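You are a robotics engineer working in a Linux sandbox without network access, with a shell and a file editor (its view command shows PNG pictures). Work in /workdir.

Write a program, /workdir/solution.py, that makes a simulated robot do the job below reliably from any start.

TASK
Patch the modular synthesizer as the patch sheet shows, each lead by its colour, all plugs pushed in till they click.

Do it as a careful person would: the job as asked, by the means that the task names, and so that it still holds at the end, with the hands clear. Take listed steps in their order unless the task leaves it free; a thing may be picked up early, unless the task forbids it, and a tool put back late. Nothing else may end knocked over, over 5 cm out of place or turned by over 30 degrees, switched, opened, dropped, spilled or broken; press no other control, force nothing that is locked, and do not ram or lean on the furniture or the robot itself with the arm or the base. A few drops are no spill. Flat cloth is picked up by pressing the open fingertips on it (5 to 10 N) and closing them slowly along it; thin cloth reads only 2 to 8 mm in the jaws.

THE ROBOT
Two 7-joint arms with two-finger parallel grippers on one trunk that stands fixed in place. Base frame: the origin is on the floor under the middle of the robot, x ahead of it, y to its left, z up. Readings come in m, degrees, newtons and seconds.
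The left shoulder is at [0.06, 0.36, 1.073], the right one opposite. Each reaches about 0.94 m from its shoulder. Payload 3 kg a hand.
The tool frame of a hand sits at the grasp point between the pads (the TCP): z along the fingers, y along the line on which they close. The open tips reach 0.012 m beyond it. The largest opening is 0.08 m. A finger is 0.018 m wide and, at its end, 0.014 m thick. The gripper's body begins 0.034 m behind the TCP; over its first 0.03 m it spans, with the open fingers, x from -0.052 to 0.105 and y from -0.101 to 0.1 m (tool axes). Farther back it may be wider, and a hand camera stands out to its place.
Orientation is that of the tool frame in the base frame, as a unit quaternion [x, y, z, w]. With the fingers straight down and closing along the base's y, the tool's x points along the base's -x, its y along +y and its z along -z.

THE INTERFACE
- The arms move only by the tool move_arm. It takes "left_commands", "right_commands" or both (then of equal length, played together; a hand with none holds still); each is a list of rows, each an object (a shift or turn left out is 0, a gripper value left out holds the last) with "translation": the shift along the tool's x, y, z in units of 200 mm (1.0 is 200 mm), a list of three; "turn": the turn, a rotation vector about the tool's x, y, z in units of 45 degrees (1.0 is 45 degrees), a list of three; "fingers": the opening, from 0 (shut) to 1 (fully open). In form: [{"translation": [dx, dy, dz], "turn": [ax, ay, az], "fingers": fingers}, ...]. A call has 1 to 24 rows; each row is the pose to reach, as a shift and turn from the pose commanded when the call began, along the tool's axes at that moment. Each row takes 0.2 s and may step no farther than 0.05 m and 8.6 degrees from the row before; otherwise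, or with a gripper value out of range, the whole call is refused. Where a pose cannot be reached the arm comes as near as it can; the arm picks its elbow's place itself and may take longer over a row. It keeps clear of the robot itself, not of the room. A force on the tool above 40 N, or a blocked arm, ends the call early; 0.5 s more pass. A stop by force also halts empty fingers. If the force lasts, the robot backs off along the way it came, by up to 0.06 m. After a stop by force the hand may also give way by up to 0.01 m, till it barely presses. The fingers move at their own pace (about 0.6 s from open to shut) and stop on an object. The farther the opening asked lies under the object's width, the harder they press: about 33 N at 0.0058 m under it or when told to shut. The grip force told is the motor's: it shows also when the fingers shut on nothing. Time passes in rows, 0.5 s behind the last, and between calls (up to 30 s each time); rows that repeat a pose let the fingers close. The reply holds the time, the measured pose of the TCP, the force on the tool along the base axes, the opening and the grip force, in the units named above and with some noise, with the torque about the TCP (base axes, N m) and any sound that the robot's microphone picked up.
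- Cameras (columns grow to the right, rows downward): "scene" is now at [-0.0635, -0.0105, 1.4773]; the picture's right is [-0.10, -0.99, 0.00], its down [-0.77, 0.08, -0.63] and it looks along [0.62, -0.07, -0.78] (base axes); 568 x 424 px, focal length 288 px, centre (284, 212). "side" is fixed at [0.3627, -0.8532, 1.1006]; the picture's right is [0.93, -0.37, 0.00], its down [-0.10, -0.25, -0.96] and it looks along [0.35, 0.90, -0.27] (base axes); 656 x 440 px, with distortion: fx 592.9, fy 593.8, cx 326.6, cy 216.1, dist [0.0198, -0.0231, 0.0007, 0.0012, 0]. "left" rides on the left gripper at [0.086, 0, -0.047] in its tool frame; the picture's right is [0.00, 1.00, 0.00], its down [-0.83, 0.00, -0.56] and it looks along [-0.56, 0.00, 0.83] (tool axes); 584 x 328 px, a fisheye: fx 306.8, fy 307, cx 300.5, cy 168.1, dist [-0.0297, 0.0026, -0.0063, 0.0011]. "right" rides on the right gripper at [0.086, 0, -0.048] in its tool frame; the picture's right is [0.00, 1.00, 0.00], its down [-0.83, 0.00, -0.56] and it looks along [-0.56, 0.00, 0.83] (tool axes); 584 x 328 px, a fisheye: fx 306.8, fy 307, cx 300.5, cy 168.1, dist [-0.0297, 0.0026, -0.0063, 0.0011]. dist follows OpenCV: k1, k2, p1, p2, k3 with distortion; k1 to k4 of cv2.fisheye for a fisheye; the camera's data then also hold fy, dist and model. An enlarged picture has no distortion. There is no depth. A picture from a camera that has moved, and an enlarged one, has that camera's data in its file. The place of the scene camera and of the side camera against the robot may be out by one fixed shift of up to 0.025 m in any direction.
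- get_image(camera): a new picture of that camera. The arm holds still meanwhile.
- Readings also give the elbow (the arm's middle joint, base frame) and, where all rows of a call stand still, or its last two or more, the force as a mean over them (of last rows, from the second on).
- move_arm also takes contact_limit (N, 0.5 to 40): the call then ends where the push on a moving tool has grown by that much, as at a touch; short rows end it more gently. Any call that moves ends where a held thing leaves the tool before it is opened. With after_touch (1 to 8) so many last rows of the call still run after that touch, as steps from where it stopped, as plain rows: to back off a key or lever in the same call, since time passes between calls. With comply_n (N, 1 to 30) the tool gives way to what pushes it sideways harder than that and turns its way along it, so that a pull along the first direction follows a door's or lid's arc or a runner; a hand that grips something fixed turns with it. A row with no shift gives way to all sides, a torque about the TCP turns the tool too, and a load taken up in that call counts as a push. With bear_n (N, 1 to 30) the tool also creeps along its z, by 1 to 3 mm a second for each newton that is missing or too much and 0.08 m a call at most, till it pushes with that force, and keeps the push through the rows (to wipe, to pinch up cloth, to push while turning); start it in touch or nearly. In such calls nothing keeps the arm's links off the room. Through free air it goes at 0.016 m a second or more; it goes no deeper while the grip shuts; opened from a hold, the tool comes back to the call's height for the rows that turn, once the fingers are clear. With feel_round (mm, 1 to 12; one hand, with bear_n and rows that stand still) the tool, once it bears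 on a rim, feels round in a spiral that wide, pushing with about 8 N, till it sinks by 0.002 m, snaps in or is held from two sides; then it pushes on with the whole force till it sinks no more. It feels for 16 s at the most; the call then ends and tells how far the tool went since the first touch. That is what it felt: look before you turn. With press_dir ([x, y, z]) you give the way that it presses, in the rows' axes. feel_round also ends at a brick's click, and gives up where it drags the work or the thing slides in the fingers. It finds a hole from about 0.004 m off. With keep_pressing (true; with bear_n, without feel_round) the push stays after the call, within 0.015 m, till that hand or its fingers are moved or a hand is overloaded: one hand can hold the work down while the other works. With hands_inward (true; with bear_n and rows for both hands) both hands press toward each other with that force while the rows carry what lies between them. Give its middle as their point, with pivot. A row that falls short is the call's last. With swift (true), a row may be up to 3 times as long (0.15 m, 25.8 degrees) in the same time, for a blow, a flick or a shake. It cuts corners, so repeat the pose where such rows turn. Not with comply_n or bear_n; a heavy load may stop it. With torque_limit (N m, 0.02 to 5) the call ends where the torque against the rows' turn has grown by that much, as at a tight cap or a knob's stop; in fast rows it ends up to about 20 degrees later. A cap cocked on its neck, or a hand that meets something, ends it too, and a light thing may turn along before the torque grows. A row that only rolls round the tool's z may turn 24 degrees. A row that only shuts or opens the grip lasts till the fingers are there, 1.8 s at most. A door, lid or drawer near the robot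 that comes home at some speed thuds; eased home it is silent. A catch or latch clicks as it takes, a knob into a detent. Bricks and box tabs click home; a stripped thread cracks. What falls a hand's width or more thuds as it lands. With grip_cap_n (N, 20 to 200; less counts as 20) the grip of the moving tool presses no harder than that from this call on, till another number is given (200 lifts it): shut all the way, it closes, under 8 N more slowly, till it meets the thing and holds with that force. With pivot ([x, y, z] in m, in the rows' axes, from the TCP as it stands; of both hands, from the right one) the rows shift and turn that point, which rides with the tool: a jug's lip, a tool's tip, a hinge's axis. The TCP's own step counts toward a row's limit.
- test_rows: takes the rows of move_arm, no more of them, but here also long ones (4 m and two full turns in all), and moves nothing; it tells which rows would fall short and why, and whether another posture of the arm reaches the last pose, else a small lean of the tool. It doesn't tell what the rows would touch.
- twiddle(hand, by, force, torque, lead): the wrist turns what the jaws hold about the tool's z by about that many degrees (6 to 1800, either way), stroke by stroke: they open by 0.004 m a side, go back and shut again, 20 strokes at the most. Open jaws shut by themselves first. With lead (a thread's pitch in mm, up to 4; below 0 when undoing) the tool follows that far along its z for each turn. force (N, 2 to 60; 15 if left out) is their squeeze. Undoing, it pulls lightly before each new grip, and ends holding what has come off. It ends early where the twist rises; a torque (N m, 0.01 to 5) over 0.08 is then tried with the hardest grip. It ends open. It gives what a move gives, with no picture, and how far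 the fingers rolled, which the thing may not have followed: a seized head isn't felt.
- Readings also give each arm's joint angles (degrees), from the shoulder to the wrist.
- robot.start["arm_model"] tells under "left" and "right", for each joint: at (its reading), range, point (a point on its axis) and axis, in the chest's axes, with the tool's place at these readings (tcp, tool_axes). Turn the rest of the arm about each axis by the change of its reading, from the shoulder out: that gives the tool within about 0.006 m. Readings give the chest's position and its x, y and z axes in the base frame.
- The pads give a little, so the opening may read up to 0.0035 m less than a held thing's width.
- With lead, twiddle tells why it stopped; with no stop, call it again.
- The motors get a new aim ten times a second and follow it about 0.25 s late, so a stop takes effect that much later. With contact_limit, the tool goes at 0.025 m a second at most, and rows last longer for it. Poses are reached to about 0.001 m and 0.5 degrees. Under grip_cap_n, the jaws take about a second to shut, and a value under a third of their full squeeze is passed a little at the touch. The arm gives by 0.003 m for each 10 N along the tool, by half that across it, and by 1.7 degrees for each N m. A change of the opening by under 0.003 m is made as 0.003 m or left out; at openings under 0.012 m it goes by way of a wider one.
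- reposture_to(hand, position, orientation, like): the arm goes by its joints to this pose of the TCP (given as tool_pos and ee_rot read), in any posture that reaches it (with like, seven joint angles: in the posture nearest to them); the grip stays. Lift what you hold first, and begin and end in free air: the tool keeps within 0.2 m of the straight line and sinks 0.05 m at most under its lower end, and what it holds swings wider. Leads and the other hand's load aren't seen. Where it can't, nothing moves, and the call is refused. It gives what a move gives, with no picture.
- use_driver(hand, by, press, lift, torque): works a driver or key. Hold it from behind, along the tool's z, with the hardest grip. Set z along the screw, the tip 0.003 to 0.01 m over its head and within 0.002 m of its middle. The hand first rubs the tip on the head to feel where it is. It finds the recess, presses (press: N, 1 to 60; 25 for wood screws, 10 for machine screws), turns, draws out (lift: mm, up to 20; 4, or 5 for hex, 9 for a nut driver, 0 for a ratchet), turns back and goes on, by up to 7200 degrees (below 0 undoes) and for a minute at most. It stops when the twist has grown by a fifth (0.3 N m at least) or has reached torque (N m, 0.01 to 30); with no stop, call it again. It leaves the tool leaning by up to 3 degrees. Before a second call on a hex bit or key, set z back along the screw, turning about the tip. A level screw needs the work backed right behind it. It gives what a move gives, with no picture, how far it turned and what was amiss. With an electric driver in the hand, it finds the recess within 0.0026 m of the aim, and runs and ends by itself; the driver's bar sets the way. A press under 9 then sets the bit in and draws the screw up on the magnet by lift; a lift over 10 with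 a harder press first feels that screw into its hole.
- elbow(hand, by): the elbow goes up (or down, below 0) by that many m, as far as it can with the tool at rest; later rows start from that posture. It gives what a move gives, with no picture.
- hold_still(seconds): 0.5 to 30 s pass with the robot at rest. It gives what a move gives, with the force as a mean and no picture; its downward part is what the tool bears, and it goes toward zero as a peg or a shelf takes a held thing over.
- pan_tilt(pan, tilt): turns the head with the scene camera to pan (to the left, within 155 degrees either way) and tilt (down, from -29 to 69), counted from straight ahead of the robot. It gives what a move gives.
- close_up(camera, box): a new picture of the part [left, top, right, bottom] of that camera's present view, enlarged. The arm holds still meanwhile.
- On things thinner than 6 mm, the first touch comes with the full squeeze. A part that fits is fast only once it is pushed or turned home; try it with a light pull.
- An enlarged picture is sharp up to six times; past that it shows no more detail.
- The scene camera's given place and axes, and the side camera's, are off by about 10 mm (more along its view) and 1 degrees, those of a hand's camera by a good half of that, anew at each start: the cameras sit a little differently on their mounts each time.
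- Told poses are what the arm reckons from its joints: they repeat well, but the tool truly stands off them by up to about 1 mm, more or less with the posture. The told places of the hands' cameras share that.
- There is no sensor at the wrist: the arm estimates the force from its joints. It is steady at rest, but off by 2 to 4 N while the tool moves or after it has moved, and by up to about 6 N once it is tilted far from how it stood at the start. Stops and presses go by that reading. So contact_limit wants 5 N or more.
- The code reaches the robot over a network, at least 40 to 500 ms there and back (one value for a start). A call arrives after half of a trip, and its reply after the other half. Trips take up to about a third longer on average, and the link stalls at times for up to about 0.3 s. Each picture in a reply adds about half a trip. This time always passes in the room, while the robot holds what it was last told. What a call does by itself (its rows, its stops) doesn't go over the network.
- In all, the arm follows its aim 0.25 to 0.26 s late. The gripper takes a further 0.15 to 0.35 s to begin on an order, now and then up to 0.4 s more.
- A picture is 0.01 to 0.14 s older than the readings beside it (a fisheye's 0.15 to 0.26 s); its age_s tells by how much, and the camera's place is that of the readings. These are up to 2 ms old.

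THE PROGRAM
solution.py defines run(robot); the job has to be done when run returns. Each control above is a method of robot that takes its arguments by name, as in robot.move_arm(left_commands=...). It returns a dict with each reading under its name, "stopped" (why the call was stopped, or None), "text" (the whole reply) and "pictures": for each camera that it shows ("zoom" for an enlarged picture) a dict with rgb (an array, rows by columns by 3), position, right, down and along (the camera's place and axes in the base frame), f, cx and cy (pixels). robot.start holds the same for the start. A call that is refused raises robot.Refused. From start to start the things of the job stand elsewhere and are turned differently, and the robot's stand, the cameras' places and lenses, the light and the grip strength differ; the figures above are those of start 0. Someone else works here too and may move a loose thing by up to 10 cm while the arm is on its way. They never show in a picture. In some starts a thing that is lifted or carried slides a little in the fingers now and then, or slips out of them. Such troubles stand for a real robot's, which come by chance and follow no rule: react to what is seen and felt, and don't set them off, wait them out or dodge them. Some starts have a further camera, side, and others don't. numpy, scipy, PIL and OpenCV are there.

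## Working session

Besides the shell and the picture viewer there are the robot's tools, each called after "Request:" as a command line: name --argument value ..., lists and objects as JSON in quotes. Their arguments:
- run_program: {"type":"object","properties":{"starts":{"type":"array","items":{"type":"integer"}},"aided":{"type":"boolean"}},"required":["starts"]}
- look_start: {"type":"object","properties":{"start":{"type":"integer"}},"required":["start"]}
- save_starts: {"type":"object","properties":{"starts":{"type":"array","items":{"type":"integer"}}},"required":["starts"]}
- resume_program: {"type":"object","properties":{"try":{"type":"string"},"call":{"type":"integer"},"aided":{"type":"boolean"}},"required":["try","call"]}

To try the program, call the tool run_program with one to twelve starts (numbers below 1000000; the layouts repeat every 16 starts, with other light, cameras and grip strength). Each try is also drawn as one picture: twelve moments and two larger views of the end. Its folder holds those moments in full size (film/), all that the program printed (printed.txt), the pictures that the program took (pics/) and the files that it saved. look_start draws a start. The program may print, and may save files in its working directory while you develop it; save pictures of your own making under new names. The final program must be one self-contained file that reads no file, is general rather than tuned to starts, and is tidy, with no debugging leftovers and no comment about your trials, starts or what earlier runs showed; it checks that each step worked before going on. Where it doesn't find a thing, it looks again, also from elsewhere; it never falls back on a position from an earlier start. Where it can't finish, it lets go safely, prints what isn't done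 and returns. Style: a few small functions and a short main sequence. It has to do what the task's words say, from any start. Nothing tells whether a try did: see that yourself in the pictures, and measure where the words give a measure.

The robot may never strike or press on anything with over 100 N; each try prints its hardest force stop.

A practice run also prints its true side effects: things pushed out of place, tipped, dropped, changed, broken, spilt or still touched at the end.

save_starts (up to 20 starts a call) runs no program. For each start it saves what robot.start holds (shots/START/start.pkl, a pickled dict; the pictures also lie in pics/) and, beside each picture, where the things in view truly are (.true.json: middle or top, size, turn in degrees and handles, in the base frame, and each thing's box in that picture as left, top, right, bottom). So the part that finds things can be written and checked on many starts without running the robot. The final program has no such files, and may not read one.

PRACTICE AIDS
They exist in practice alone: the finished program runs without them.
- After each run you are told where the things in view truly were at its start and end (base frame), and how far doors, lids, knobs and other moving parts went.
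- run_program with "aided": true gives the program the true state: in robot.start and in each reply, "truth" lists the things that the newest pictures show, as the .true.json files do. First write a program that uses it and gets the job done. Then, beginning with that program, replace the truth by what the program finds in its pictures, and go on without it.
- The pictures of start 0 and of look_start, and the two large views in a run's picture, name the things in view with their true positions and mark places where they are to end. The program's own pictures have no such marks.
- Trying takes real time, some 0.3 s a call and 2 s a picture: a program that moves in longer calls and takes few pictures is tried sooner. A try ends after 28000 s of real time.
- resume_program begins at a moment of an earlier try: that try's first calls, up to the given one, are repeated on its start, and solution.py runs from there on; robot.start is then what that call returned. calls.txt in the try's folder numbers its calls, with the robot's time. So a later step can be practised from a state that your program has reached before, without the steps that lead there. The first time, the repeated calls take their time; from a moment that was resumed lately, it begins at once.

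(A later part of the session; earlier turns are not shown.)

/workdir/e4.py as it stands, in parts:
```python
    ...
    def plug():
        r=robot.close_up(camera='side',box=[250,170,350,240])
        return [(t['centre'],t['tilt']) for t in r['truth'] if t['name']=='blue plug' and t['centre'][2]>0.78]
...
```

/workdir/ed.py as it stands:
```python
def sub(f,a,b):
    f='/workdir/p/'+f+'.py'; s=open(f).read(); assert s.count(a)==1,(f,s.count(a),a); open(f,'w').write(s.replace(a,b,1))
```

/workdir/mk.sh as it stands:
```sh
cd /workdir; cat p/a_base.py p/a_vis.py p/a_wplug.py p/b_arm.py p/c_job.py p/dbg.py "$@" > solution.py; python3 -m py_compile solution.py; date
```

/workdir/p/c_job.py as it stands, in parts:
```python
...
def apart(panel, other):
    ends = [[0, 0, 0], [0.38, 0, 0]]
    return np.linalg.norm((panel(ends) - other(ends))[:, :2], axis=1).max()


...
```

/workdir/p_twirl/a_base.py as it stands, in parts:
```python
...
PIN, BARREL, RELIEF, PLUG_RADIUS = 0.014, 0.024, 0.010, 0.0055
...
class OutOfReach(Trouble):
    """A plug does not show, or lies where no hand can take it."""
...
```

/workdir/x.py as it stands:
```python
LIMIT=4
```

```bash
cd /workdir; cat p/a_base.py p/a_vis.py p/a_wplug.py
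```

```text
"""Patches a modular synthesizer as its patch sheet shows.

Each plug is taken off the table, passed for a moment to the other hand so that
it can be gripped along the fingers, and then pushed into its jack.
Lengths are in metres and angles in degrees.
"""
from contextlib import suppress
from itertools import product

import cv2
import numpy as np
from scipy.optimize import least_squares
from scipy.spatial.transform import Rotation

# The synthesizer in its own frame: x to the right along the rows of jacks, y to
# the back, z up, origin on top of the first jack.
JACKS = {name: np.array([x, y, 0]) / 1000 for name, (x, y) in {
    'LFO SQUARE': (0, 0), 'LFO TRIANGLE': (0, -36), 'VCO PITCH': (48, 0),
    'VCO FM': (48, -36), 'VCO RAMP': (84, 0), 'VCO PULSE': (84, -36),
    'KEYS PITCH': (132, 0), 'KEYS GATE': (132, -36), 'FILTER IN': (175, 0),
    'FILTER CV': (175, -36), 'FILTER OUT': (211, 0), 'ENV OUT': (259, 0),
    'ENV GATE': (259, -36), 'VCA IN': (307, 0), 'VCA CV': (307, -36),
    'VCA OUT': (343, 0), 'MAIN IN': (381, 0), 'MAIN PHONES': (381, -36)}.items()}
MODULE_EDGES = np.array([-25, 25, 107, 157, 229, 289, 361, 401]) / 1000
MODULE_IS_LIGHT = np.array([0, 1, 0, 1, 1, 0, 1, 0, 0])
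CASE = np.array([[-0.038, -0.062, -0.054], [0.414, 0.072, 0.002]])
BENCH_HEIGHT = 0.74

# The sheet in its own frame: origin at its lower left corner, x to the right, y up its face.
SHEET_SIZE = np.array([0.40, 0.305])
DIAGRAM = {name: np.array([0.033, 0.188]) + place[:2] * [0.9, 1.125] for name, place in JACKS.items()}

# Hue, its tolerance, saturation and least brightness of the leads.
COLOURS = {'yellow': (47, 11, 0.75, 0.2), 'green': (134, 30, 0.55, 0.1), 'red': (1, 11, 0.7, 0.12),
           'blue': (223, 22, 0.67, 0.1), 'orange': (24, 11, 0.75, 0.25), 'purple': (269, 22, 0.53, 0.1),
           'pink': (330, 19, 0.35, 0.33)}

# A plug in its own frame: x along the pin, origin on the shoulder that seats on the jack.
PIN, BARREL, RELIEF, PLUG_RADIUS = 0.014, 0.024, 0.010, 0.0055
SEATED = 0.002  # a plug that has not clicked stands higher than this

# The hand camera in the tool frame.
LENS = np.array([0.086, 0, -0.047])
GAZE = np.array([-0.56, 0, 0.83])
UP = np.array([0, 0, 1.0])


class Trouble(Exception):
    """A step did not work; the plug has to be found again."""


class OutOfReach(Trouble):
    """A plug does not show, or lies where no hand can take it."""


# ---------------------------------------------------------------- geometry

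def unit(vector):
    return np.asarray(vector, float) / np.linalg.norm(vector)


def frame(angles):
    """Tool axes for (yaw, tilt, roll); all zero is fingers down, camera toward the robot."""
    yaw, tilt, roll = angles
    return Rotation.from_euler('ZYX', [yaw, 180 - tilt, roll], degrees=True).as_matrix()


class Pose:
    """A rigid frame; calling it takes its own points to the outer frame."""

    def __init__(self, origin, axes):
        self.origin, self.axes = np.asarray(origin, float), np.asarray(axes, float)

    @classmethod
    def level(cls, origin, heading):
        return cls(origin, Rotation.from_euler('z', heading, degrees=True).as_matrix())

    def __call__(self, points):
        return np.asarray(points) @ self.axes.T + self.origin

    def local(self, points):
        return (np.asarray(points) - self.origin) @ self.axes

    def nudged(self, shift, turn=(0, 0, 0)):
        """This frame shifted and turned (rotation vector, radians) along its own axes."""
        return Pose(self(shift), self.axes @ Rotation.from_rotvec(turn).as_matrix())

    @property
    def heading(self):
        return np.degrees(np.arctan2(self.axes[1, 0], self.axes[0, 0]))


class View:
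    """A picture (colours from 0 to 1) with the pose and the lens of its camera."""

    def __init__(self, rgb, pose, data):
        self.rgb, self.pose, self.data = rgb, pose, data

    @classmethod
    def of(cls, picture, gains=1):
        axes = np.stack([picture['right'], picture['down'], picture['along']], 1)
        return cls(np.float32(picture['rgb'] * (gains / 255)), Pose(picture['position'], axes), picture)

    def mounted(self, error):
        """The same view with the camera's told pose corrected by a shift and a turn."""
        return View(self.rgb, self.pose.nudged(error[:3], error[3:]), self.data)

    def project(self, points):
        """Pixel indices (column, row) of points in the base frame."""
        data, local = self.data, self.pose.local(points)
        if data.get('model') == 'fisheye':
            radius = np.hypot(local[..., 0], local[..., 1]) + 1e-12
            angle = np.arctan2(radius, local[..., 2])
            scale = angle * np.polyval([*data['dist'][::-1], 1], angle ** 2) / radius
        else:
            scale = 1 / np.maximum(local[..., 2], 1e-6)
        focal = [data['f'], data.get('fy', data['f'])]
        return local[..., :2] * scale[..., None] * focal + [data['cx'] - 0.5, data['cy'] - 0.5]

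    def sees(self, point, margin=0):
        pixel = self.project(point)
        return bool(np.all(pixel >= margin) and np.all(pixel < np.array(self.rgb.shape[1::-1]) - margin))

    def flatten(self, plane, low, high, step, image=None):
        """The picture as it lies on the xy plane of a pose: rows along y, columns along x."""
        xs, ys = (np.arange(a, b + step / 2, step) for a, b in zip(low, high))
        grid = np.stack(np.meshgrid(xs, ys, [0.0]), -1)[:, :, 0]
        return sample(self.rgb if image is None else image, self.project(plane(grid)))


def sample(image, pixels):
    return cv2.remap(image, pixels.astype(np.float32), None, cv2.INTER_LINEAR)


def grey(rgb):
    return cv2.cvtColor(rgb, cv2.COLOR_RGB2GRAY)


def best_match(image, template, method=cv2.TM_CCOEFF_NORMED):
    """Score and sub-pixel (column, row) of the template's best place."""
    scores = cv2.matchTemplate(image, template.astype(np.float32), method)
    _, score, _, (column, row) = cv2.minMaxLoc(scores[1:-1, 1:-1])
    near = scores[row:row + 3, column:column + 3]
    offset = [(a - c) / min(2 * (a - 2 * b + c), -1e-6) for a, b, c in (near[1], near[:, 1])]
    return score, np.array([column + 1, row + 1]) + np.clip(offset, -1, 1)


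def find_panel(view):
    """Score and rough pose of the synthesizer, by its light and dark modules."""
    step, low, high = 0.003, np.array([-0.5, -0.3]), np.array([0.5, 0.3])
    corner = CASE[0, :2] - [0, 0.02]
    xs, ys = np.arange(corner[0], CASE[1, 0], step), np.arange(corner[1], 0.03, step)
    template = np.outer(ys > -0.057, MODULE_IS_LIGHT[np.searchsorted(MODULE_EDGES, xs)])
    found = []
    for heading in range(-130, -49, 2):
        plane = Pose.level([0.75, 0, BENCH_HEIGHT - CASE[0, 2]], heading)
        score, place = best_match(grey(view.flatten(plane, low, high, step)), template)
        found.append((score, plane.nudged([*(low + place * step - corner), 0])))
    return max(found, key=lambda item: item[0])


def white_balance(view):
    """Gains that make the bench, the largest bright and nearly colourless thing, grey."""
    _, saturation, value = cv2.split(cv2.cvtColor(view.rgb, cv2.COLOR_RGB2HSV))
    bench = np.median(view.rgb[(saturation < 0.2) & (value > 0.3)], 0)
    return bench.mean() / bench


def tint(rgb, *colours):
    """For each pixel, from 0 to 1, how surely it has one of these leads' colours."""
    hue, saturation, value = cv2.split(cv2.cvtColor(rgb, cv2.COLOR_RGB2HSV))
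    margins = [np.min([(tolerance - np.abs((hue - middle + 180) % 360 - 180)) / 4,
                       (saturation / full - 0.5) / 0.3, (value - darkest) / 0.06], 0)
               for middle, tolerance, full, darkest in map(COLOURS.get, colours)]
    return np.clip(np.max(margins, 0) + 0.5, 0, 1).astype(np.float32)


def spot_jacks(view, panel, reach, names=JACKS):
    """Pixels of the empty jacks that show within `reach` of where they should be."""
    step, half = 0.00015, 0.003
    radius = np.hypot(*np.meshgrid(*[np.arange(-half, half + step / 2, step)] * 2))
    template = np.interp(radius, [0.0019, 0.0026, 0.0028, 0.0034], [0, 1, 1, 0.45])
    found = {}
    for name in names:
        if view.sees(panel(JACKS[name]), 20):
            low = JACKS[name][:2] - reach - half
            score, place = best_match(grey(view.flatten(panel, low, low + 2 * (reach + half), step)), template)
            if score > 0.7:
                found[name] = view.project(panel([*(low + half + place * step), 0]))
    return found


def jack_errors(view, panel, spotted):
    """How far, in mm across the line of sight, the spotted jacks are from their places."""
    places = panel(np.reshape([JACKS[name] for name in spotted], (-1, 3)))
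    scale = 1000 * view.pose.local(places)[:, 2:] / view.data['f']
    return (view.project(places) - np.reshape(list(spotted.values()), (-1, 2))) * scale


def calibrate(pictures, panel, names=JACKS, leeway=1):
    """Each camera's mount and the panel's pose, from enlarged pictures of the jacks.

    The rough height is kept unless the pictures speak clearly against it. With little
    leeway the mounts stay as they are, too.
    """
    spread = leeway * np.r_[np.repeat([0.05, 0.1] * 2, 3), np.inf, np.inf, 0.1, np.inf]

    def unpack(x):
        return x[:12].reshape(2, 6), panel.nudged(x[12:15], [0, 0, x[15]])

    def errors(x):
        mounts, pose = unpack(x)
        return np.concatenate([jack_errors(view.mounted(mounts[hand]), pose, spotted).ravel()
                               for hand, view, spotted in seen] + [x / spread, np.full(10, x[14] / 0.001)])

    x = np.zeros(16)
    for reach, slack in ((0.016, 3), (0.005, 1), (0.002, 0.3)):
        mounts, pose = unpack(x)
        seen = [(hand, view, spot_jacks(view.mounted(mounts[hand]), pose, reach, names)) for hand, view in pictures]
        fit = least_squares(errors, x, x_scale=0.01, loss='cauchy', f_scale=slack)
        x = fit.x
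    return (*unpack(x), [len(spotted) for _, _, spotted in seen], fit.fun)


def read_sheet(view, panel):
    """The sheet's pose and, for each colour, the two jacks that its diagram marks (or None)."""
    step, low, high = 0.0015, np.array([-0.15, 0.1]), np.array([0.5, 0.27])
    corner = np.min(list(DIAGRAM.values()), 0) - 0.012
    template = np.zeros(np.int32((np.max(list(DIAGRAM.values()), 0) + 0.012 - corner) / step)[::-1], np.float32)
    for place in DIAGRAM.values():
        cv2.circle(template, np.rint((place - corner) / step).astype(int).tolist(), 4, 1, -1)
    tints = {colour: tint(view.rgb, colour) for colour in COLOURS}
    coloured, found = np.max(list(tints.values()), 0), []
    for distance in np.arange(0.06, 0.2, 0.012):
        for turn in np.radians(np.arange(-16, 17, 2)):
            plane = panel.nudged([0.19, distance, CASE[0, 2]], [0, 0, turn]).nudged([-0.19, 0, 0], [np.pi / 3, 0, 0])
            dots = cv2.morphologyEx(view.flatten(plane, low, high, step, coloured), cv2.MORPH_OPEN, np.ones((3, 3)))
            score, place = best_match(dots, template - template.mean(), cv2.TM_CCORR)
            found.append((score, plane.nudged([*(low + place * step - corner), 0])))
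    sheet = max(found, key=lambda item: item[0])[1]
    patch = {}
    for name, place in DIAGRAM.items():
        share = {colour: view.flatten(sheet, place - 0.003, place + 0.003, 0.001, tints[colour]).mean()
                 for colour in COLOURS}
        if max(share.values()) > 0.4:
            patch.setdefault(max(share, key=share.get), []).append(name)
    complete = len(patch) == len(COLOURS) and all(len(ends) == 2 for ends in patch.values())
    return sheet, patch if complete else None


def standing_height(view, jack, colour):
    """How far above its seat the plug in a jack stands, if its barrel's two ends show and agree; else None."""
    toward, step, tints = unit((view.pose.origin - jack) * [1, 1, 0]), 0.0004, tint(view.rgb, colour)
    middle = Pose(jack, np.c_[np.cross(UP, toward), UP, toward])
    front = view.flatten(middle.nudged([0, 0, PLUG_RADIUS]), [-0.003, -0.002], [0.003, 0.04], step, tints).mean(1) > 0.6
    wide = view.flatten(middle, [-0.008, 0], [0.008, 0.045], step, tints).sum(1) * step > 0.0095
    feet = [row * step - 0.002 for row in range(35) if front[row:row + 8].all() and front[row:row + 55].mean() > 0.6]
    top = step * (46 + np.argmin(np.r_[wide[50:], False])) - BARREL
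    return (feet[0] + top) / 2 if feet and wide[50] and abs(top - feet[0]) < 0.0021 else None


def ring(x, radius, squareness=2.0):
    turn = np.linspace(0, 2 * np.pi, 24, endpoint=False)
    round_ = np.stack([np.cos(turn), np.sin(turn)], 1)
    return np.c_[np.full(24, x), radius * round_ / np.linalg.norm(round_, squareness, 1, True)]


# Corners of the plug's convex parts: barrel, strain relief and pin.
PLUG_PARTS = [np.vstack([ring(0, PLUG_RADIUS, 3.5), ring(-BARREL, PLUG_RADIUS, 3.5)]),
              np.vstack([ring(-BARREL, 0.0036), ring(-BARREL - RELIEF, 0.0025)]),
              np.vstack([ring(0, 0.00175), ring(PIN - 0.002, 0.00175), ring(PIN, 0.001)])]


def spot_plugs(view, tints, plane, low, high):
    """Scores and rough poses of plug-shaped patches of colour that lie on a level plane."""
    step, headings = 0.0012, np.arange(0, 360, 10)
    flat = view.flatten(plane, low, high, step, tints)
    left, top, width, height = cv2.boundingRect(cv2.erode(np.uint8(flat > 0.5), np.ones((4, 4))))
    if width == 0:
        return []
    flat = np.pad(flat, 45)[top:top + height + 90, left:left + width + 90]
    x, y = np.meshgrid(*[np.arange(-40, 41) * step] * 2)
    scores = []
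    for heading in np.radians(headings):
        along, across = x * np.cos(heading) + y * np.sin(heading), np.abs(y * np.cos(heading) - x * np.sin(heading))
        zones = [(0.9, (np.abs(along) < 0.011) & (across < 0.0048)),
                 (0.25, (np.abs(along + 0.024) < 0.011) & (across < 0.002)),
                 (-0.8, (np.abs(along) < 0.02) & (np.abs(across - 0.0105) < 0.002)),
                 (-0.3, (np.abs(along - 0.021) < 0.005) & (across < 0.005))]
        scores.append(cv2.filter2D(flat, -1, np.float32(sum(gain * zone / zone.sum() for gain, zone in zones))))
    best, found = np.max(scores, 0), []
    while best.max() > 0.55 and len(found) < 4:
        row, column = np.unravel_index(best.argmax(), best.shape)
        heading = headings[np.argmax([score[row, column] for score in scores])]
        middle = plane([*(low + step * (np.array([column + left, row + top]) - 45)), 0])
        found.append((best.max(), Pose.level(middle, plane.heading + heading).nudged([BARREL / 2, 0, 0])))
        rear = np.array([column, row]) - 22 * np.array([np.cos(np.radians(heading)), np.sin(np.radians(heading))])
        cv2.line(best, (int(column), int(row)), rear.astype(int).tolist(), 0, 14)
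        cv2.circle(best, (int(column), int(row)), 10, 0, -1)
    return found


def outline(view, plug, spacing):
    """Points of the plug on its outline, their outward directions in the picture, and their parts."""
    hulls, found = [], []
    for corners in PLUG_PARTS:
        pixels = view.project(plug(corners))
        order = cv2.convexHull(np.float32(pixels), returnPoints=False)[:, 0]
        sides = np.roll(pixels[order], -1, 0) - pixels[order]
        lengths = np.linalg.norm(sides, axis=1) + 1e-9
        hulls.append((corners[order], pixels[order], sides[:, ::-1] * [1, -1] / lengths[:, None], lengths))
    for part, (corners, _, normals, lengths) in enumerate(hulls):
        place = np.interp(np.arange(0, lengths.sum(), spacing), np.r_[0, np.cumsum(lengths)], range(len(lengths) + 1))
        side, share = place.astype(int), place[:, None] % 1
        points = corners[side] * (1 - share) + np.roll(corners, -1, 0)[side] * share
        pixels = view.project(plug(points))
        outside = np.all([((pixels[:, None] - rim) * outward).sum(2).max(1) > 1.5
                          for other, (_, rim, outward, _) in enumerate(hulls) if other != part], 0)
        found.append((points[outside], normals[side][outside], np.full(outside.sum(), part)))
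    return [np.concatenate(items) for items in zip(*found)]


def find_edges(view, tints, pixels, normals, coloured, reach):
    """How far along each normal the plug's edge lies, and how clearly it shows (0 to 1).

    `tints` is 1 on the plug's colour and -1 on other leads, whose edges do not count.
    """
    steps, gap = np.arange(-reach - 3, reach + 3.1, 0.25), 12
    lines = pixels[:, None] + normals[:, None] * steps[:, None]
    rgb, inside = cv2.GaussianBlur(sample(view.rgb, lines), (13, 1), 3), sample(tints, lines)
    contrast = np.linalg.norm(np.gradient(rgb, axis=1), axis=2)[:, gap:-gap] * 4
    before, after = inside[:, :-2 * gap], inside[:, 2 * gap:]
    fitting = np.where(coloured[:, None], before - after > 0.35, before < 0.5) & (np.minimum(before, after) > -0.3)
    evidence = contrast * fitting * (1 - 0.6 * (steps[gap:-gap] / reach) ** 2)
    in_view = np.all((pixels > 4) & (pixels < np.array(view.rgb.shape[1::-1]) - 5), 1)
    return steps[gap + evidence.argmax(1)], np.clip(evidence.max(1) / 0.03, 0, 1) * in_view


def fit_plug(views, colour, plug, expected, shows=lambda points, eye: 1):
    """The pose that fits the plug's outline to the views, and the least share of an outline that fits.

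    `expected(pose)` gives the errors of what is known beforehand, in standard deviations, and
    `shows(points, eye)` tells which points are not hidden. A second view may be a little out.
    """
    tints = [tint(view.rgb, colour) - cv2.dilate(tint(view.rgb, *set(COLOURS) - {colour}), np.ones((3, 3))) for view in views]
    out = np.zeros(2)
    for reach in (0.005, 0.003, 0.002, 0.0013, 0.0008, 0.0005):
        measured = []
        for index, (view, image) in enumerate(zip(views, tints)):
            scale = view.data['f'] / view.pose.local(plug.origin)[2]
            points, normals, parts = outline(view, plug, 0.0004 * scale)
            pixels = view.project(plug(points)) + index * out * scale
            offsets, clear = find_edges(view, image, pixels, normals, parts < 2, max(2, reach * scale))
            matters = np.array([1, 0.6, 0.7 if reach < 0.002 else 0])[parts] * np.where(points[:, 0] > PIN - 0.001, 2, 1)
            measured.append((view, points, normals, (pixels * normals).sum(1) + offsets, scale, clear,
                             matters * shows(plug(points), view.pose.origin)))

        def gaps(pose, shift):
            return [((view.project(pose(points)) * normals).sum(1) - edge) / scale + index * normals @ shift
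                    for index, (view, points, normals, edge, scale, _, _) in enumerate(measured)]

        def errors(x):
            pose, slack = plug.nudged(x[:3], x[3:6]), reach / 3
            soft = [np.arcsinh(gap / slack) / (1 + (gap / slack) ** 2) ** 0.125 * clear * matters * 12 * reach ** 0.45
                    for gap, (*_, clear, matters) in zip(gaps(pose, x[6:]), measured)]
            return np.concatenate([*soft, expected(pose), x[6:] / max(0.0005, reach)])

        x = least_squares(errors, np.r_[np.zeros(6), out], x_scale=np.repeat([0.001, 0.05, 0.001], [3, 3, 2]), max_nfev=8).x
        plug, out = plug.nudged(x[:3], x[3:6]), x[6:]
    plug.out = out
    return plug, min(np.average(np.exp(-(gap / 0.0003) ** 2) * (clear > 0.3), weights=matters + 1e-6)
                     for gap, (*_, clear, matters) in zip(gaps(plug, out), measured))
```

```bash
cd /workdir; python3 - <<'E'
from ed import sub
sub('c_job',"""    if quality < 0.35:
        raise OutOfReach('the plug is not where it was seen')""","""    if quality < 0.35 or plug([-BARREL / 2, 0, 0])[2] < bench.level - 0.006:
        raise OutOfReach('the plug does not lie where it was seen')""")
sub('c_job',"np.percentile(np.abs(errors), 90) < 1.5 and apart(panel, bench.panel) > 0.003:","np.percentile(np.abs(errors), 90) < 1.5 and apart(panel, bench.panel) > 0.002:")
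E
echo "LIMIT=7" > x.py; sh mk.sh x.py; cp -r p p_024; grep -h "show.* pick" runs/020_*/log.txt | awk '{print}' | sed -E 's/.*pick ([0-9.]+) \[ *([-0-9.]+) +([-0-9.]+) +([-0-9.]+) *\].*/\4/' | sort -n | awk '{a[NR]=$1} END{print NR; for(i=1;i<=25;i++) printf "%s ",a[i]; print a[int(NR/2)], a[NR]}'
```

```text
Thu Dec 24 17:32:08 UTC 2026
386
-0.083 -0.082 -0.082 -0.081 -0.081 -0.081 -0.08 -0.075 -0.064 -0.054 -0.054 -0.054 -0.054 -0.054 -0.053 -0.053 -0.053 -0.053 -0.053 -0.052 -0.052 -0.052 -0.052 -0.052 -0.052 -0.049 -0.037
```

Request:
run_program --starts '[32,33,34,35,36,37,38,39,40,41,42,43]'

```text
start 32: the program ran to its end; ended at 1430 s after 761 calls; force stops 0; side effects: none; picture: runs/024_start32/film.png
truly, at the start (base frame, m): yellow patch lead middle [0.679, 0.228, 0.743]; yellow plug middle [0.656, 0.135, 0.745], turned -68.0 degrees; yellow plug middle [0.617, 0.155, 0.745], turned -167.0 degrees; green patch lead middle [0.573, -0.277, 0.743]; green plug middle [0.593, -0.183, 0.745], turned 15.0 degrees; green plug middle [0.633, -0.202, 0.745], turned 5.0 degrees; red patch lead middle [0.886, 0.368, 0.743]; red plug middle [0.891, 0.272, 0.745], turned -150.0 degrees; red plug middle [0.847, 0.28, 0.745], turned -150.0 degrees; blue patch lead middle [0.638, 0.398, 0.743]; blue plug middle [0.67, 0.308, 0.745], turned -134.0 degrees; blue plug middle [0.626, 0.303, 0.745], turned -34.0 degrees; orange patch lead middle [0.663, -0.365, 0.743]; orange plug middle [0.606, -0.288, 0.745], turned 62.0 degrees; orange plug middle [0.645, -0.27, 0.745], turned 64.0 degrees; purple patch lead middle [0.635, -0.101, 0.743]
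truly, at the end (base frame, m): yellow patch lead middle [0.83, 0.107, 0.854]; yellow plug middle [0.793, 0.053, 0.803], turned -171.0 degrees; yellow plug middle [0.786, 0.137, 0.804], turned 29.0 degrees; green patch lead middle [0.774, -0.005, 0.822]; green plug middle [0.757, 0.05, 0.804], turned 120.0 degrees; green plug middle [0.767, -0.077, 0.804], turned 31.0 degrees; red patch lead middle [0.837, 0.045, 0.821]; red plug middle [0.796, 0.01, 0.804], turned 17.0 degrees; red plug middle [0.789, 0.101, 0.804], turned -16.0 degrees; blue patch lead middle [0.792, 0.1, 0.843]; blue plug middle [0.76, 0.008, 0.806], turned 83.0 degrees; blue plug middle [0.746, 0.182, 0.804], turned -20.0 degrees; orange patch lead middle [0.841, -0.062, 0.817]; orange plug middle [0.799, -0.026, 0.804], turned -178.0 degrees; orange plug middle [0.808, -0.121, 0.804], turned 25.0 degrees; purple patch lead middle [0.832, -0.083, 0.821]
All plugs are in.

start 33: the program ran to its end; ended at 1250 s after 755 calls; force stops 0; side effects: none; picture: runs/024_start33/film.png
truly, at the start (base frame, m): yellow patch lead middle [0.651, 0.321, 0.743]; yellow plug middle [0.636, 0.226, 0.745], turned -63.0 degrees; yellow plug middle [0.595, 0.243, 0.745], turned -162.0 degrees; green patch lead middle [0.644, -0.185, 0.745]; green plug middle [0.572, -0.116, 0.745], turned 180.0 degrees; green plug middle [0.614, -0.103, 0.745], turned 161.0 degrees; red patch lead middle [0.888, 0.413, 0.743]; red plug middle [0.866, 0.32, 0.745], turned -167.0 degrees; red plug middle [0.827, 0.34, 0.745], turned -167.0 degrees; blue patch lead middle [0.588, 0.455, 0.743]; blue plug middle [0.609, 0.362, 0.745], turned -141.0 degrees; blue plug middle [0.565, 0.362, 0.745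], turned -41.0 degrees; orange patch lead middle [0.582, -0.303, 0.743]; orange plug middle [0.61, -0.211, 0.745], turned 110.0 degrees; orange plug middle [0.648, -0.233, 0.745], turned -8.0 degrees; purple patch lead middle [0.651, 0.054, 0.743]
truly, at the end (base frame, m): yellow patch lead middle [0.821, 0.136, 0.855]; yellow plug middle [0.776, 0.089, 0.804], turned -171.0 degrees; yellow plug middle [0.781, 0.173, 0.804], turned 20.0 degrees; green patch lead middle [0.783, 0.034, 0.858]; green plug middle [0.732, -0.035, 0.803], turned 25.0 degrees; green plug middle [0.74, 0.091, 0.804], turned -1.0 degrees; red patch lead middle [0.819, 0.075, 0.821]; red plug middle [0.773, 0.046, 0.804], turned 19.0 degrees; red plug middle [0.779, 0.137, 0.804], turned -25.0 degrees; blue patch lead middle [0.78, 0.132, 0.852]; blue plug middle [0.748, 0.223, 0.804], turned -26.0 degrees; blue plug middle [0.737, 0.048, 0.804], turned 179.0 degrees; orange patch lead middle [0.814, -0.034, 0.859]; orange plug middle [0.771, 0.01, 0.804], turned -173.0 degrees; orange plug middle [0.765, -0.086, 0.804], turned 19.0 degrees; purple patch lead middle [0.779, -0.039, 0.819]
All plugs are in.

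start 34: the program ran to its end; ended at 1652 s after 846 calls; force stops 0; side effects: none; picture: runs/024_start34/film.png
truly, at the start (base frame, m): yellow patch lead middle [0.634, 0.444, 0.743]; yellow plug middle [0.674, 0.356, 0.745], turned -95.0 degrees; yellow plug middle [0.631, 0.348, 0.745], turned -129.0 degrees; green patch lead middle [0.749, -0.243, 0.743]; green plug middle [0.739, -0.148, 0.745], turned 33.0 degrees; green plug middle [0.783, -0.154, 0.745], turned 133.0 degrees; red patch lead middle [0.757, 0.528, 0.743]; red plug middle [0.799, 0.442, 0.745], turned -128.0 degrees; red plug middle [0.756, 0.433, 0.745], turned -128.0 degrees; blue patch lead middle [0.667, 0.532, 0.743]; blue plug middle [0.691, 0.439, 0.745], turned -139.0 degrees; blue plug middle [0.646, 0.439, 0.746], turned 90.0 degrees; orange patch lead middle [0.678, -0.239, 0.743]; orange plug middle [0.632, -0.155, 0.745], turned 155.0 degrees; orange plug middle [0.674, -0.144, 0.745], turned 55.0 degrees; purple patch lead middle [0.629, 0.176, 0.743]
truly, at the end (base frame, m): yellow patch lead middle [0.793, 0.267, 0.859]; yellow plug middle [0.786, 0.192, 0.804], turned -158.0 degrees; yellow plug middle [0.79, 0.275, 0.804], turned 23.0 degrees; green patch lead middle [0.733, 0.098, 0.826]; green plug middle [0.744, 0.066, 0.804], turned -38.0 degrees; green plug middle [0.75, 0.193, 0.804], turned 168.0 degrees; red patch lead middle [0.83, 0.18, 0.819]; red plug middle [0.784, 0.149, 0.804], turned 2.0 degrees; red plug middle [0.788, 0.239, 0.804], turned -25.0 degrees; blue patch lead middle [0.784, 0.231, 0.851]; blue plug middle [0.756, 0.325, 0.804], turned -29.0 degrees; blue plug middle [0.748, 0.15, 0.804], turned -152.0 degrees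; orange patch lead middle [0.762, 0.039, 0.815]; orange plug middle [0.782, 0.113, 0.804], turned 3.0 degrees; orange plug middle [0.778, 0.017, 0.804], turned -29.0 degrees; purple patch lead middle [0.752, 0.03, 0.819]
All plugs are in.

start 35: the program ran to its end; ended at 1483 s after 767 calls; force stops 0; side effects: none; picture: runs/024_start35/film.png
truly, at the start (base frame, m): yellow patch lead middle [0.638, 0.265, 0.743]; yellow plug middle [0.629, 0.173, 0.745], turned -49.0 degrees; yellow plug middle [0.586, 0.182, 0.745], turned -156.0 degrees; green patch lead middle [0.613, -0.314, 0.743]; green plug middle [0.611, -0.218, 0.745], turned 28.0 degrees; green plug middle [0.654, -0.228, 0.745], turned 128.0 degrees; red patch lead middle [0.787, 0.371, 0.743]; red plug middle [0.791, 0.275, 0.745], turned -151.0 degrees; red plug middle [0.747, 0.284, 0.745], turned -151.0 degrees; blue patch lead middle [0.629, 0.36, 0.743]; blue plug middle [0.606, 0.268, 0.745], turned -68.0 degrees; blue plug middle [0.567, 0.288, 0.745], turned -68.0 degrees; orange patch lead middle [0.673, -0.414, 0.743]; orange plug middle [0.647, -0.322, 0.745], turned 142.0 degrees; orange plug middle [0.691, -0.32, 0.745], turned 43.0 degrees; purple patch lead middle [0.526, -0.023, 0.743]
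truly, at the end (base frame, m): yellow patch lead middle [0.801, 0.105, 0.86]; yellow plug middle [0.76, 0.054, 0.804], turned -151.0 degrees; yellow plug middle [0.763, 0.138, 0.804], turned 21.0 degrees; green patch lead middle [0.769, -0.016, 0.833]; green plug middle [0.72, -0.072, 0.804], turned 21.0 degrees; green plug middle [0.724, 0.055, 0.804], turned -115.0 degrees; red patch lead middle [0.802, 0.04, 0.82]; red plug middle [0.758, 0.011, 0.804], turned 16.0 degrees; red plug middle [0.761, 0.102, 0.804], turned -23.0 degrees; blue patch lead middle [0.765, 0.101, 0.844]; blue plug middle [0.722, 0.012, 0.803], turned 72.0 degrees; blue plug middle [0.728, 0.187, 0.804], turned -28.0 degrees; orange patch lead middle [0.796, -0.063, 0.821]; orange plug middle [0.757, -0.025, 0.803], turned 177.0 degrees; orange plug middle [0.754, -0.121, 0.804], turned 19.0 degrees; purple patch lead middle [0.772, -0.078, 0.819]
All plugs are in.

start 36: the program ran to its end; ended at 1893 s after 1143 calls; force stops 0; side effects: none; picture: runs/024_start36/film.png
truly, at the start (base frame, m): yellow patch lead middle [0.714, 0.35, 0.743]; yellow plug middle [0.719, 0.254, 0.745], turned -51.0 degrees; yellow plug middle [0.676, 0.262, 0.745], turned -151.0 degrees; green patch lead middle [0.569, -0.333, 0.744]; green plug middle [0.6, -0.242, 0.745], turned 4.0 degrees; green plug middle [0.637, -0.266, 0.745], turned 3.0 degrees; red patch lead middle [0.823, 0.315, 0.743]; red plug middle [0.849, 0.223, 0.745], turned -137.0 degrees; red plug middle [0.805, 0.221, 0.745], turned -137.0 degrees; blue patch lead middle [0.566, 0.244, 0.743]; blue plug middle [0.584, 0.15, 0.745], turned -142.0 degrees; blue plug middle [0.54, 0.152, 0.745],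 turned -43.0 degrees; orange patch lead middle [0.595, -0.437, 0.743]; orange plug middle [0.584, -0.342, 0.745], turned 113.0 degrees; orange plug middle [0.628, -0.347, 0.745], turned 33.0 degrees; purple patch lead middle [0.638, -0.178, 0.743]
truly, at the end (base frame, m): yellow patch lead middle [0.837, 0.021, 0.844]; yellow plug middle [0.787, 0.064, 0.804], turned -20.0 degrees; yellow plug middle [0.785, -0.02, 0.804], turned 171.0 degrees; green patch lead middle [0.784, -0.074, 0.829]; green plug middle [0.746, -0.147, 0.804], turned 22.0 degrees; green plug middle [0.749, -0.02, 0.803], turned -155.0 degrees; red patch lead middle [0.772, 0.003, 0.814]; red plug middle [0.784, -0.063, 0.804], turned -173.0 degrees; red plug middle [0.787, 0.028, 0.804], turned 24.0 degrees; blue patch lead middle [0.78, 0.024, 0.862]; blue plug middle [0.753, 0.112, 0.804], turned -28.0 degrees; blue plug middle [0.748, -0.063, 0.803], turned -96.0 degrees; orange patch lead middle [0.822, -0.138, 0.817]; orange plug middle [0.783, -0.099, 0.804], turned 178.0 degrees; orange plug middle [0.781, -0.195, 0.804], turned 13.0 degrees; purple patch lead middle [0.811, -0.162, 0.818]
All plugs are in.

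start 37: the program ran to its end; ended at 1370 s after 724 calls; force stops 0; side effects: none; picture: runs/024_start37/film.png
truly, at the start (base frame, m): yellow patch lead middle [0.674, 0.384, 0.743]; yellow plug middle [0.723, 0.302, 0.745], turned -22.0 degrees; yellow plug middle [0.681, 0.289, 0.745], turned -122.0 degrees; green patch lead middle [0.75, -0.395, 0.743]; green plug middle [0.679, -0.331, 0.745], turned 75.0 degrees; green plug middle [0.715, -0.306, 0.745], turned 175.0 degrees; red patch lead middle [0.853, 0.4, 0.743]; red plug middle [0.861, 0.305, 0.745], turned -149.0 degrees; red plug middle [0.817, 0.311, 0.745], turned -148.0 degrees; blue patch lead middle [0.549, 0.313, 0.743]; blue plug middle [0.622, 0.252, 0.745], turned -103.0 degrees; blue plug middle [0.587, 0.225, 0.745], turned -3.0 degrees; orange patch lead middle [0.586, -0.301, 0.743]; orange plug middle [0.583, -0.205, 0.745], turned 135.0 degrees; orange plug middle [0.626, -0.214, 0.745], turned 29.0 degrees; purple patch lead middle [0.594, -0.121, 0.743]
truly, at the end (base frame, m): yellow patch lead middle [0.735, 0.089, 0.823]; yellow plug middle [0.75, 0.048, 0.804], turned 125.0 degrees; yellow plug middle [0.739, 0.131, 0.804], turned -20.0 degrees; green patch lead middle [0.769, -0.011, 0.848]; green plug middle [0.715, 0.043, 0.804], turned -171.0 degrees; green plug middle [0.731, -0.083, 0.804], turned 32.0 degrees; red patch lead middle [0.79, 0.052, 0.838]; red plug middle [0.756, 0.006, 0.804], turned -167.0 degrees; red plug middle [0.744, 0.096, 0.804], turned 30.0 degrees; blue patch lead middle [0.748, 0.09, 0.845]; blue plug middle [0.697, 0.174, 0.804], turned -17.0 degrees; blue plug middle [0.72, 0.001, 0.804], turned -168.0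 degrees; orange patch lead middle [0.807, -0.064, 0.829]; orange plug middle [0.773, -0.125, 0.804], turned -13.0 degrees; orange plug middle [0.76, -0.03, 0.803], turned 180.0 degrees; purple patch lead middle [0.796, -0.087, 0.819]
All plugs are in.

start 38: the program ran to its end; ended at 1345 s after 715 calls; force stops 0; side effects: none; picture: runs/024_start38/film.png
truly, at the start (base frame, m): yellow patch lead middle [0.686, 0.357, 0.743]; yellow plug middle [0.734, 0.274, 0.745], turned -23.0 degrees; yellow plug middle [0.692, 0.261, 0.745], turned -123.0 degrees; green patch lead middle [0.738, -0.486, 0.756]; green plug middle [0.686, -0.406, 0.746], turned 27.0 degrees; green plug middle [0.735, -0.394, 0.747], turned 5.0 degrees; red patch lead middle [0.901, 0.316, 0.743]; red plug middle [0.885, 0.222, 0.745], turned -163.0 degrees; red plug middle [0.844, 0.239, 0.745], turned -163.0 degrees; blue patch lead middle [0.597, 0.282, 0.743]; blue plug middle [0.651, 0.202, 0.745], turned -119.0 degrees; blue plug middle [0.609, 0.187, 0.745], turned -19.0 degrees; orange patch lead middle [0.621, -0.338, 0.743]; orange plug middle [0.591, -0.247, 0.745], turned 50.0 degrees; orange plug middle [0.635, -0.243, 0.745], turned 45.0 degrees; purple patch lead middle [0.59, -0.177, 0.743]
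truly, at the end (base frame, m): yellow patch lead middle [0.774, 0.034, 0.826]; yellow plug middle [0.778, -0.011, 0.804], turned 150.0 degrees; yellow plug middle [0.783, 0.073, 0.804], turned -32.0 degrees; green patch lead middle [0.76, -0.055, 0.828]; green plug middle [0.742, -0.009, 0.804], turned 111.0 degrees; green plug middle [0.735, -0.136, 0.804], turned -158.0 degrees; red patch lead middle [0.83, -0.018, 0.843]; red plug middle [0.776, -0.054, 0.804], turned 8.0 degrees; red plug middle [0.781, 0.037, 0.804], turned -18.0 degrees; blue patch lead middle [0.778, 0.033, 0.861]; blue plug middle [0.75, 0.123, 0.804], turned -30.0 degrees; blue plug middle [0.74, -0.052, 0.804], turned 179.0 degrees; orange patch lead middle [0.814, -0.136, 0.829]; orange plug middle [0.768, -0.186, 0.804], turned -25.0 degrees; orange plug middle [0.774, -0.09, 0.804], turned 158.0 degrees; purple patch lead middle [0.786, -0.163, 0.819]
All plugs are in.

start 39: the program ran to its end; ended at 1288 s after 779 calls; force stops 0; side effects: none; picture: runs/024_start39/film.png
truly, at the start (base frame, m): yellow patch lead middle [0.712, 0.42, 0.743]; yellow plug middle [0.711, 0.324, 0.745], turned -54.0 degrees; yellow plug middle [0.669, 0.335, 0.745], turned -154.0 degrees; green patch lead middle [0.637, -0.227, 0.743]; green plug middle [0.586, -0.143, 0.745], turned 140.0 degrees; green plug middle [0.63, -0.146, 0.745], turned 76.0 degrees; red patch lead middle [0.9, 0.435, 0.743]; red plug middle [0.899, 0.339, 0.745], turned -154.0 degrees; red plug middle [0.856, 0.35, 0.745], turned -153.0 degrees; blue patch lead middle [0.569, 0.292, 0.743]; blue plug middle [0.628, 0.217, 0.745], turned -115.0 degrees; blue plug middle [0.588, 0.198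, 0.745], turned -15.0 degrees; orange patch lead middle [0.573, -0.318, 0.743]; orange plug middle [0.576, -0.222, 0.745], turned 125.0 degrees; orange plug middle [0.618, -0.233, 0.745], turned 3.0 degrees; purple patch lead middle [0.603, 0.001, 0.743]
truly, at the end (base frame, m): yellow patch lead middle [0.798, 0.117, 0.824]; yellow plug middle [0.756, 0.088, 0.803], turned 12.0 degrees; yellow plug middle [0.745, 0.171, 0.804], turned -17.0 degrees; green patch lead middle [0.771, 0.038, 0.848]; green plug middle [0.737, -0.043, 0.804], turned 33.0 degrees; green plug middle [0.72, 0.083, 0.804], turned 14.0 degrees; red patch lead middle [0.8, 0.084, 0.82]; red plug middle [0.762, 0.045, 0.804], turned 44.0 degrees; red plug middle [0.75, 0.136, 0.804], turned -14.0 degrees; blue patch lead middle [0.756, 0.135, 0.842]; blue plug middle [0.726, 0.041, 0.804], turned 69.0 degrees; blue plug middle [0.703, 0.214, 0.804], turned -17.0 degrees; orange patch lead middle [0.814, -0.028, 0.863]; orange plug middle [0.766, 0.01, 0.804], turned -167.0 degrees; orange plug middle [0.779, -0.086, 0.804], turned 30.0 degrees; purple patch lead middle [0.784, -0.037, 0.819]
All plugs are in.

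start 40: the program ran to its end; ended at 2841 s after 1762 calls; force stops 0; side effects: none; picture: runs/024_start40/film.png
truly, at the start (base frame, m): yellow patch lead middle [0.706, 0.427, 0.744]; yellow plug middle [0.705, 0.332, 0.746], turned 56.0 degrees; yellow plug middle [0.662, 0.341, 0.745], turned -32.0 degrees; green patch lead middle [0.661, -0.267, 0.743]; green plug middle [0.674, -0.172, 0.745], turned 19.0 degrees; green plug middle [0.715, -0.188, 0.745], turned 118.0 degrees; red patch lead middle [0.777, 0.518, 0.743]; red plug middle [0.807, 0.427, 0.745], turned -136.0 degrees; red plug middle [0.763, 0.423, 0.745], turned -135.0 degrees; blue patch lead middle [0.715, 0.347, 0.743]; blue plug middle [0.702, 0.251, 0.745], turned -57.0 degrees; blue plug middle [0.662, 0.27, 0.745], turned -60.0 degrees; orange patch lead middle [0.546, -0.239, 0.743]; orange plug middle [0.557, -0.143, 0.745], turned 120.0 degrees; orange plug middle [0.598, -0.158, 0.745], turned 20.0 degrees; purple patch lead middle [0.613, 0.071, 0.743]
truly, at the end (base frame, m): yellow patch lead middle [0.808, 0.221, 0.872]; yellow plug middle [0.798, 0.153, 0.804], turned -180.0 degrees; yellow plug middle [0.799, 0.237, 0.804], turned 26.0 degrees; green patch lead middle [0.806, 0.083, 0.82]; green plug middle [0.761, 0.026, 0.804], turned 22.0 degrees; green plug middle [0.762, 0.153, 0.804], turned -115.0 degrees; red patch lead middle [0.842, 0.143, 0.817]; red plug middle [0.798, 0.11, 0.804], turned 26.0 degrees; red plug middle [0.799, 0.201, 0.804], turned -13.0 degrees; blue patch lead middle [0.801, 0.203, 0.844]; blue plug middle [0.762, 0.111, 0.804], turned 92.0 degrees; blue plug middle [0.763, 0.286, 0.804], turned -19.0 degrees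; orange patch lead middle [0.794, -0.006, 0.808]; orange plug middle [0.798, 0.074, 0.803], turned 1.0 degrees; orange plug middle [0.797, -0.022, 0.804], turned -25.0 degrees; purple patch lead middle [0.809, 0.02, 0.825]
All plugs are in.

start 41: the program ran to its end; ended at 1443 s after 882 calls; force stops 0; side effects: none; picture: runs/024_start41/film.png
truly, at the start (base frame, m): yellow patch lead middle [0.713, 0.365, 0.743]; yellow plug middle [0.69, 0.272, 0.745], turned -68.0 degrees; yellow plug middle [0.651, 0.292, 0.745], turned -171.0 degrees; green patch lead middle [0.637, -0.193, 0.743]; green plug middle [0.576, -0.119, 0.745], turned 67.0 degrees; green plug middle [0.615, -0.1, 0.745], turned 171.0 degrees; red patch lead middle [0.795, 0.474, 0.743]; red plug middle [0.842, 0.391, 0.745], turned -124.0 degrees; red plug middle [0.799, 0.379, 0.745], turned -124.0 degrees; blue patch lead middle [0.682, 0.455, 0.743]; blue plug middle [0.714, 0.365, 0.746], turned 96.0 degrees; blue plug middle [0.67, 0.36, 0.745], turned -12.0 degrees; orange patch lead middle [0.687, -0.294, 0.743]; orange plug middle [0.614, -0.23, 0.745], turned 177.0 degrees; orange plug middle [0.651, -0.206, 0.746], turned -61.0 degrees; purple patch lead middle [0.704, -0.039, 0.743]
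truly, at the end (base frame, m): yellow patch lead middle [0.84, 0.155, 0.824]; yellow plug middle [0.793, 0.128, 0.804], turned 5.0 degrees; yellow plug middle [0.792, 0.212, 0.804], turned -21.0 degrees; green patch lead middle [0.806, 0.069, 0.843]; green plug middle [0.757, 0.128, 0.804], turned 165.0 degrees; green plug middle [0.76, 0.001, 0.803], turned 27.0 degrees; red patch lead middle [0.837, 0.118, 0.82]; red plug middle [0.794, 0.085, 0.804], turned 22.0 degrees; red plug middle [0.793, 0.176, 0.804], turned -24.0 degrees; blue patch lead middle [0.796, 0.175, 0.842]; blue plug middle [0.758, 0.085, 0.803], turned 99.0 degrees; blue plug middle [0.755, 0.26, 0.804], turned -24.0 degrees; orange patch lead middle [0.775, -0.017, 0.818]; orange plug middle [0.797, -0.047, 0.804], turned -28.0 degrees; orange plug middle [0.795, 0.05, 0.804], turned 177.0 degrees; purple patch lead middle [0.824, -0.009, 0.82]
All plugs are in.

start 42: the program ran to its end; ended at 1347 s after 778 calls; force stops 0; side effects: none; picture: runs/024_start42/film.png
truly, at the start (base frame, m): yellow patch lead middle [0.698, 0.44, 0.743]; yellow plug middle [0.732, 0.351, 0.745], turned -33.0 degrees; yellow plug middle [0.689, 0.345, 0.745], turned -133.0 degrees; green patch lead middle [0.663, -0.174, 0.743]; green plug middle [0.609, -0.093, 0.745], turned 56.0 degrees; green plug middle [0.651, -0.081, 0.745], turned 160.0 degrees; red patch lead middle [0.766, 0.469, 0.743]; red plug middle [0.821, 0.39, 0.745], turned -118.0 degrees; red plug middle [0.78, 0.374, 0.745], turned -118.0 degrees; blue patch lead middle [0.509, 0.408, 0.742]; blue plug middle [0.583, 0.347, 0.745], turned 27.0 degrees; blue plug middle [0.547, 0.321, 0.745], turned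 27.0 degrees; orange patch lead middle [0.631, -0.295, 0.743]; orange plug middle [0.597, -0.205, 0.745], turned 148.0 degrees; orange plug middle [0.64, -0.2, 0.745], turned 48.0 degrees; purple patch lead middle [0.569, -0.011, 0.743]
truly, at the end (base frame, m): yellow patch lead middle [0.806, 0.148, 0.826]; yellow plug middle [0.77, 0.134, 0.804], turned 25.0 degrees; yellow plug middle [0.769, 0.218, 0.804], turned -30.0 degrees; green patch lead middle [0.734, 0.043, 0.822]; green plug middle [0.735, 0.006, 0.803], turned -32.0 degrees; green plug middle [0.734, 0.133, 0.804], turned -178.0 degrees; red patch lead middle [0.815, 0.135, 0.839]; red plug middle [0.77, 0.091, 0.804], turned -172.0 degrees; red plug middle [0.77, 0.182, 0.804], turned 25.0 degrees; blue patch lead middle [0.773, 0.176, 0.842]; blue plug middle [0.733, 0.265, 0.803], turned -26.0 degrees; blue plug middle [0.734, 0.09, 0.804], turned -177.0 degrees; orange patch lead middle [0.814, 0.01, 0.852]; orange plug middle [0.771, 0.055, 0.804], turned -157.0 degrees; orange plug middle [0.771, -0.042, 0.804], turned 12.0 degrees; purple patch lead middle [0.806, -0.025, 0.84]
All plugs are in.

start 43: the program ran to its end; ended at 1222 s after 723 calls; force stops 0; side effects: none; picture: runs/024_start43/film.png
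truly, at the start (base frame, m): yellow patch lead middle [0.759, 0.367, 0.744]; yellow plug middle [0.724, 0.277, 0.745], turned -43.0 degrees; yellow plug middle [0.688, 0.304, 0.746], turned -37.0 degrees; green patch lead middle [0.74, -0.416, 0.756]; green plug middle [0.668, -0.356, 0.745], turned 45.0 degrees; green plug middle [0.706, -0.329, 0.747], turned 19.0 degrees; red patch lead middle [0.765, 0.366, 0.745]; red plug middle [0.836, 0.308, 0.745], turned -52.0 degrees; red plug middle [0.809, 0.278, 0.746], turned 124.0 degrees; blue patch lead middle [0.535, 0.268, 0.743]; blue plug middle [0.576, 0.181, 0.745], turned -128.0 degrees; blue plug middle [0.533, 0.172, 0.745], turned -28.0 degrees; orange patch lead middle [0.545, -0.251, 0.743]; orange plug middle [0.555, -0.156, 0.745], turned 121.0 degrees; orange plug middle [0.596, -0.17, 0.745], turned 113.0 degrees; purple patch lead middle [0.599, -0.106, 0.743]
truly, at the end (base frame, m): yellow patch lead middle [0.763, 0.046, 0.829]; yellow plug middle [0.75, 0.122, 0.804], turned -115.0 degrees; yellow plug middle [0.753, 0.038, 0.804], turned -156.0 degrees; green patch lead middle [0.763, -0.015, 0.843]; green plug middle [0.717, 0.037, 0.804], turned 159.0 degrees; green plug middle [0.72, -0.09, 0.804], turned -153.0 degrees; red patch lead middle [0.79, 0.036, 0.829]; red plug middle [0.754, -0.005, 0.803], turned -173.0 degrees; red plug middle [0.751, 0.086, 0.804], turned 25.0 degrees; blue patch lead middle [0.755, 0.081, 0.841]; blue plug middle [0.713, 0.169, 0.804], turned -22.0 degrees; blue plug middle [0.718, -0.006, 0.804], turned -178.0 degrees; orange patch lead middle [0.797, -0.077, 0.829]; orange plug middle [0.758, -0.137, 0.804], turned -20.0 degrees; orange plug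 middle [0.755, -0.041, 0.803], turned 177.0 degrees; purple patch lead middle [0.785, -0.101, 0.82]
All plugs are in.
```

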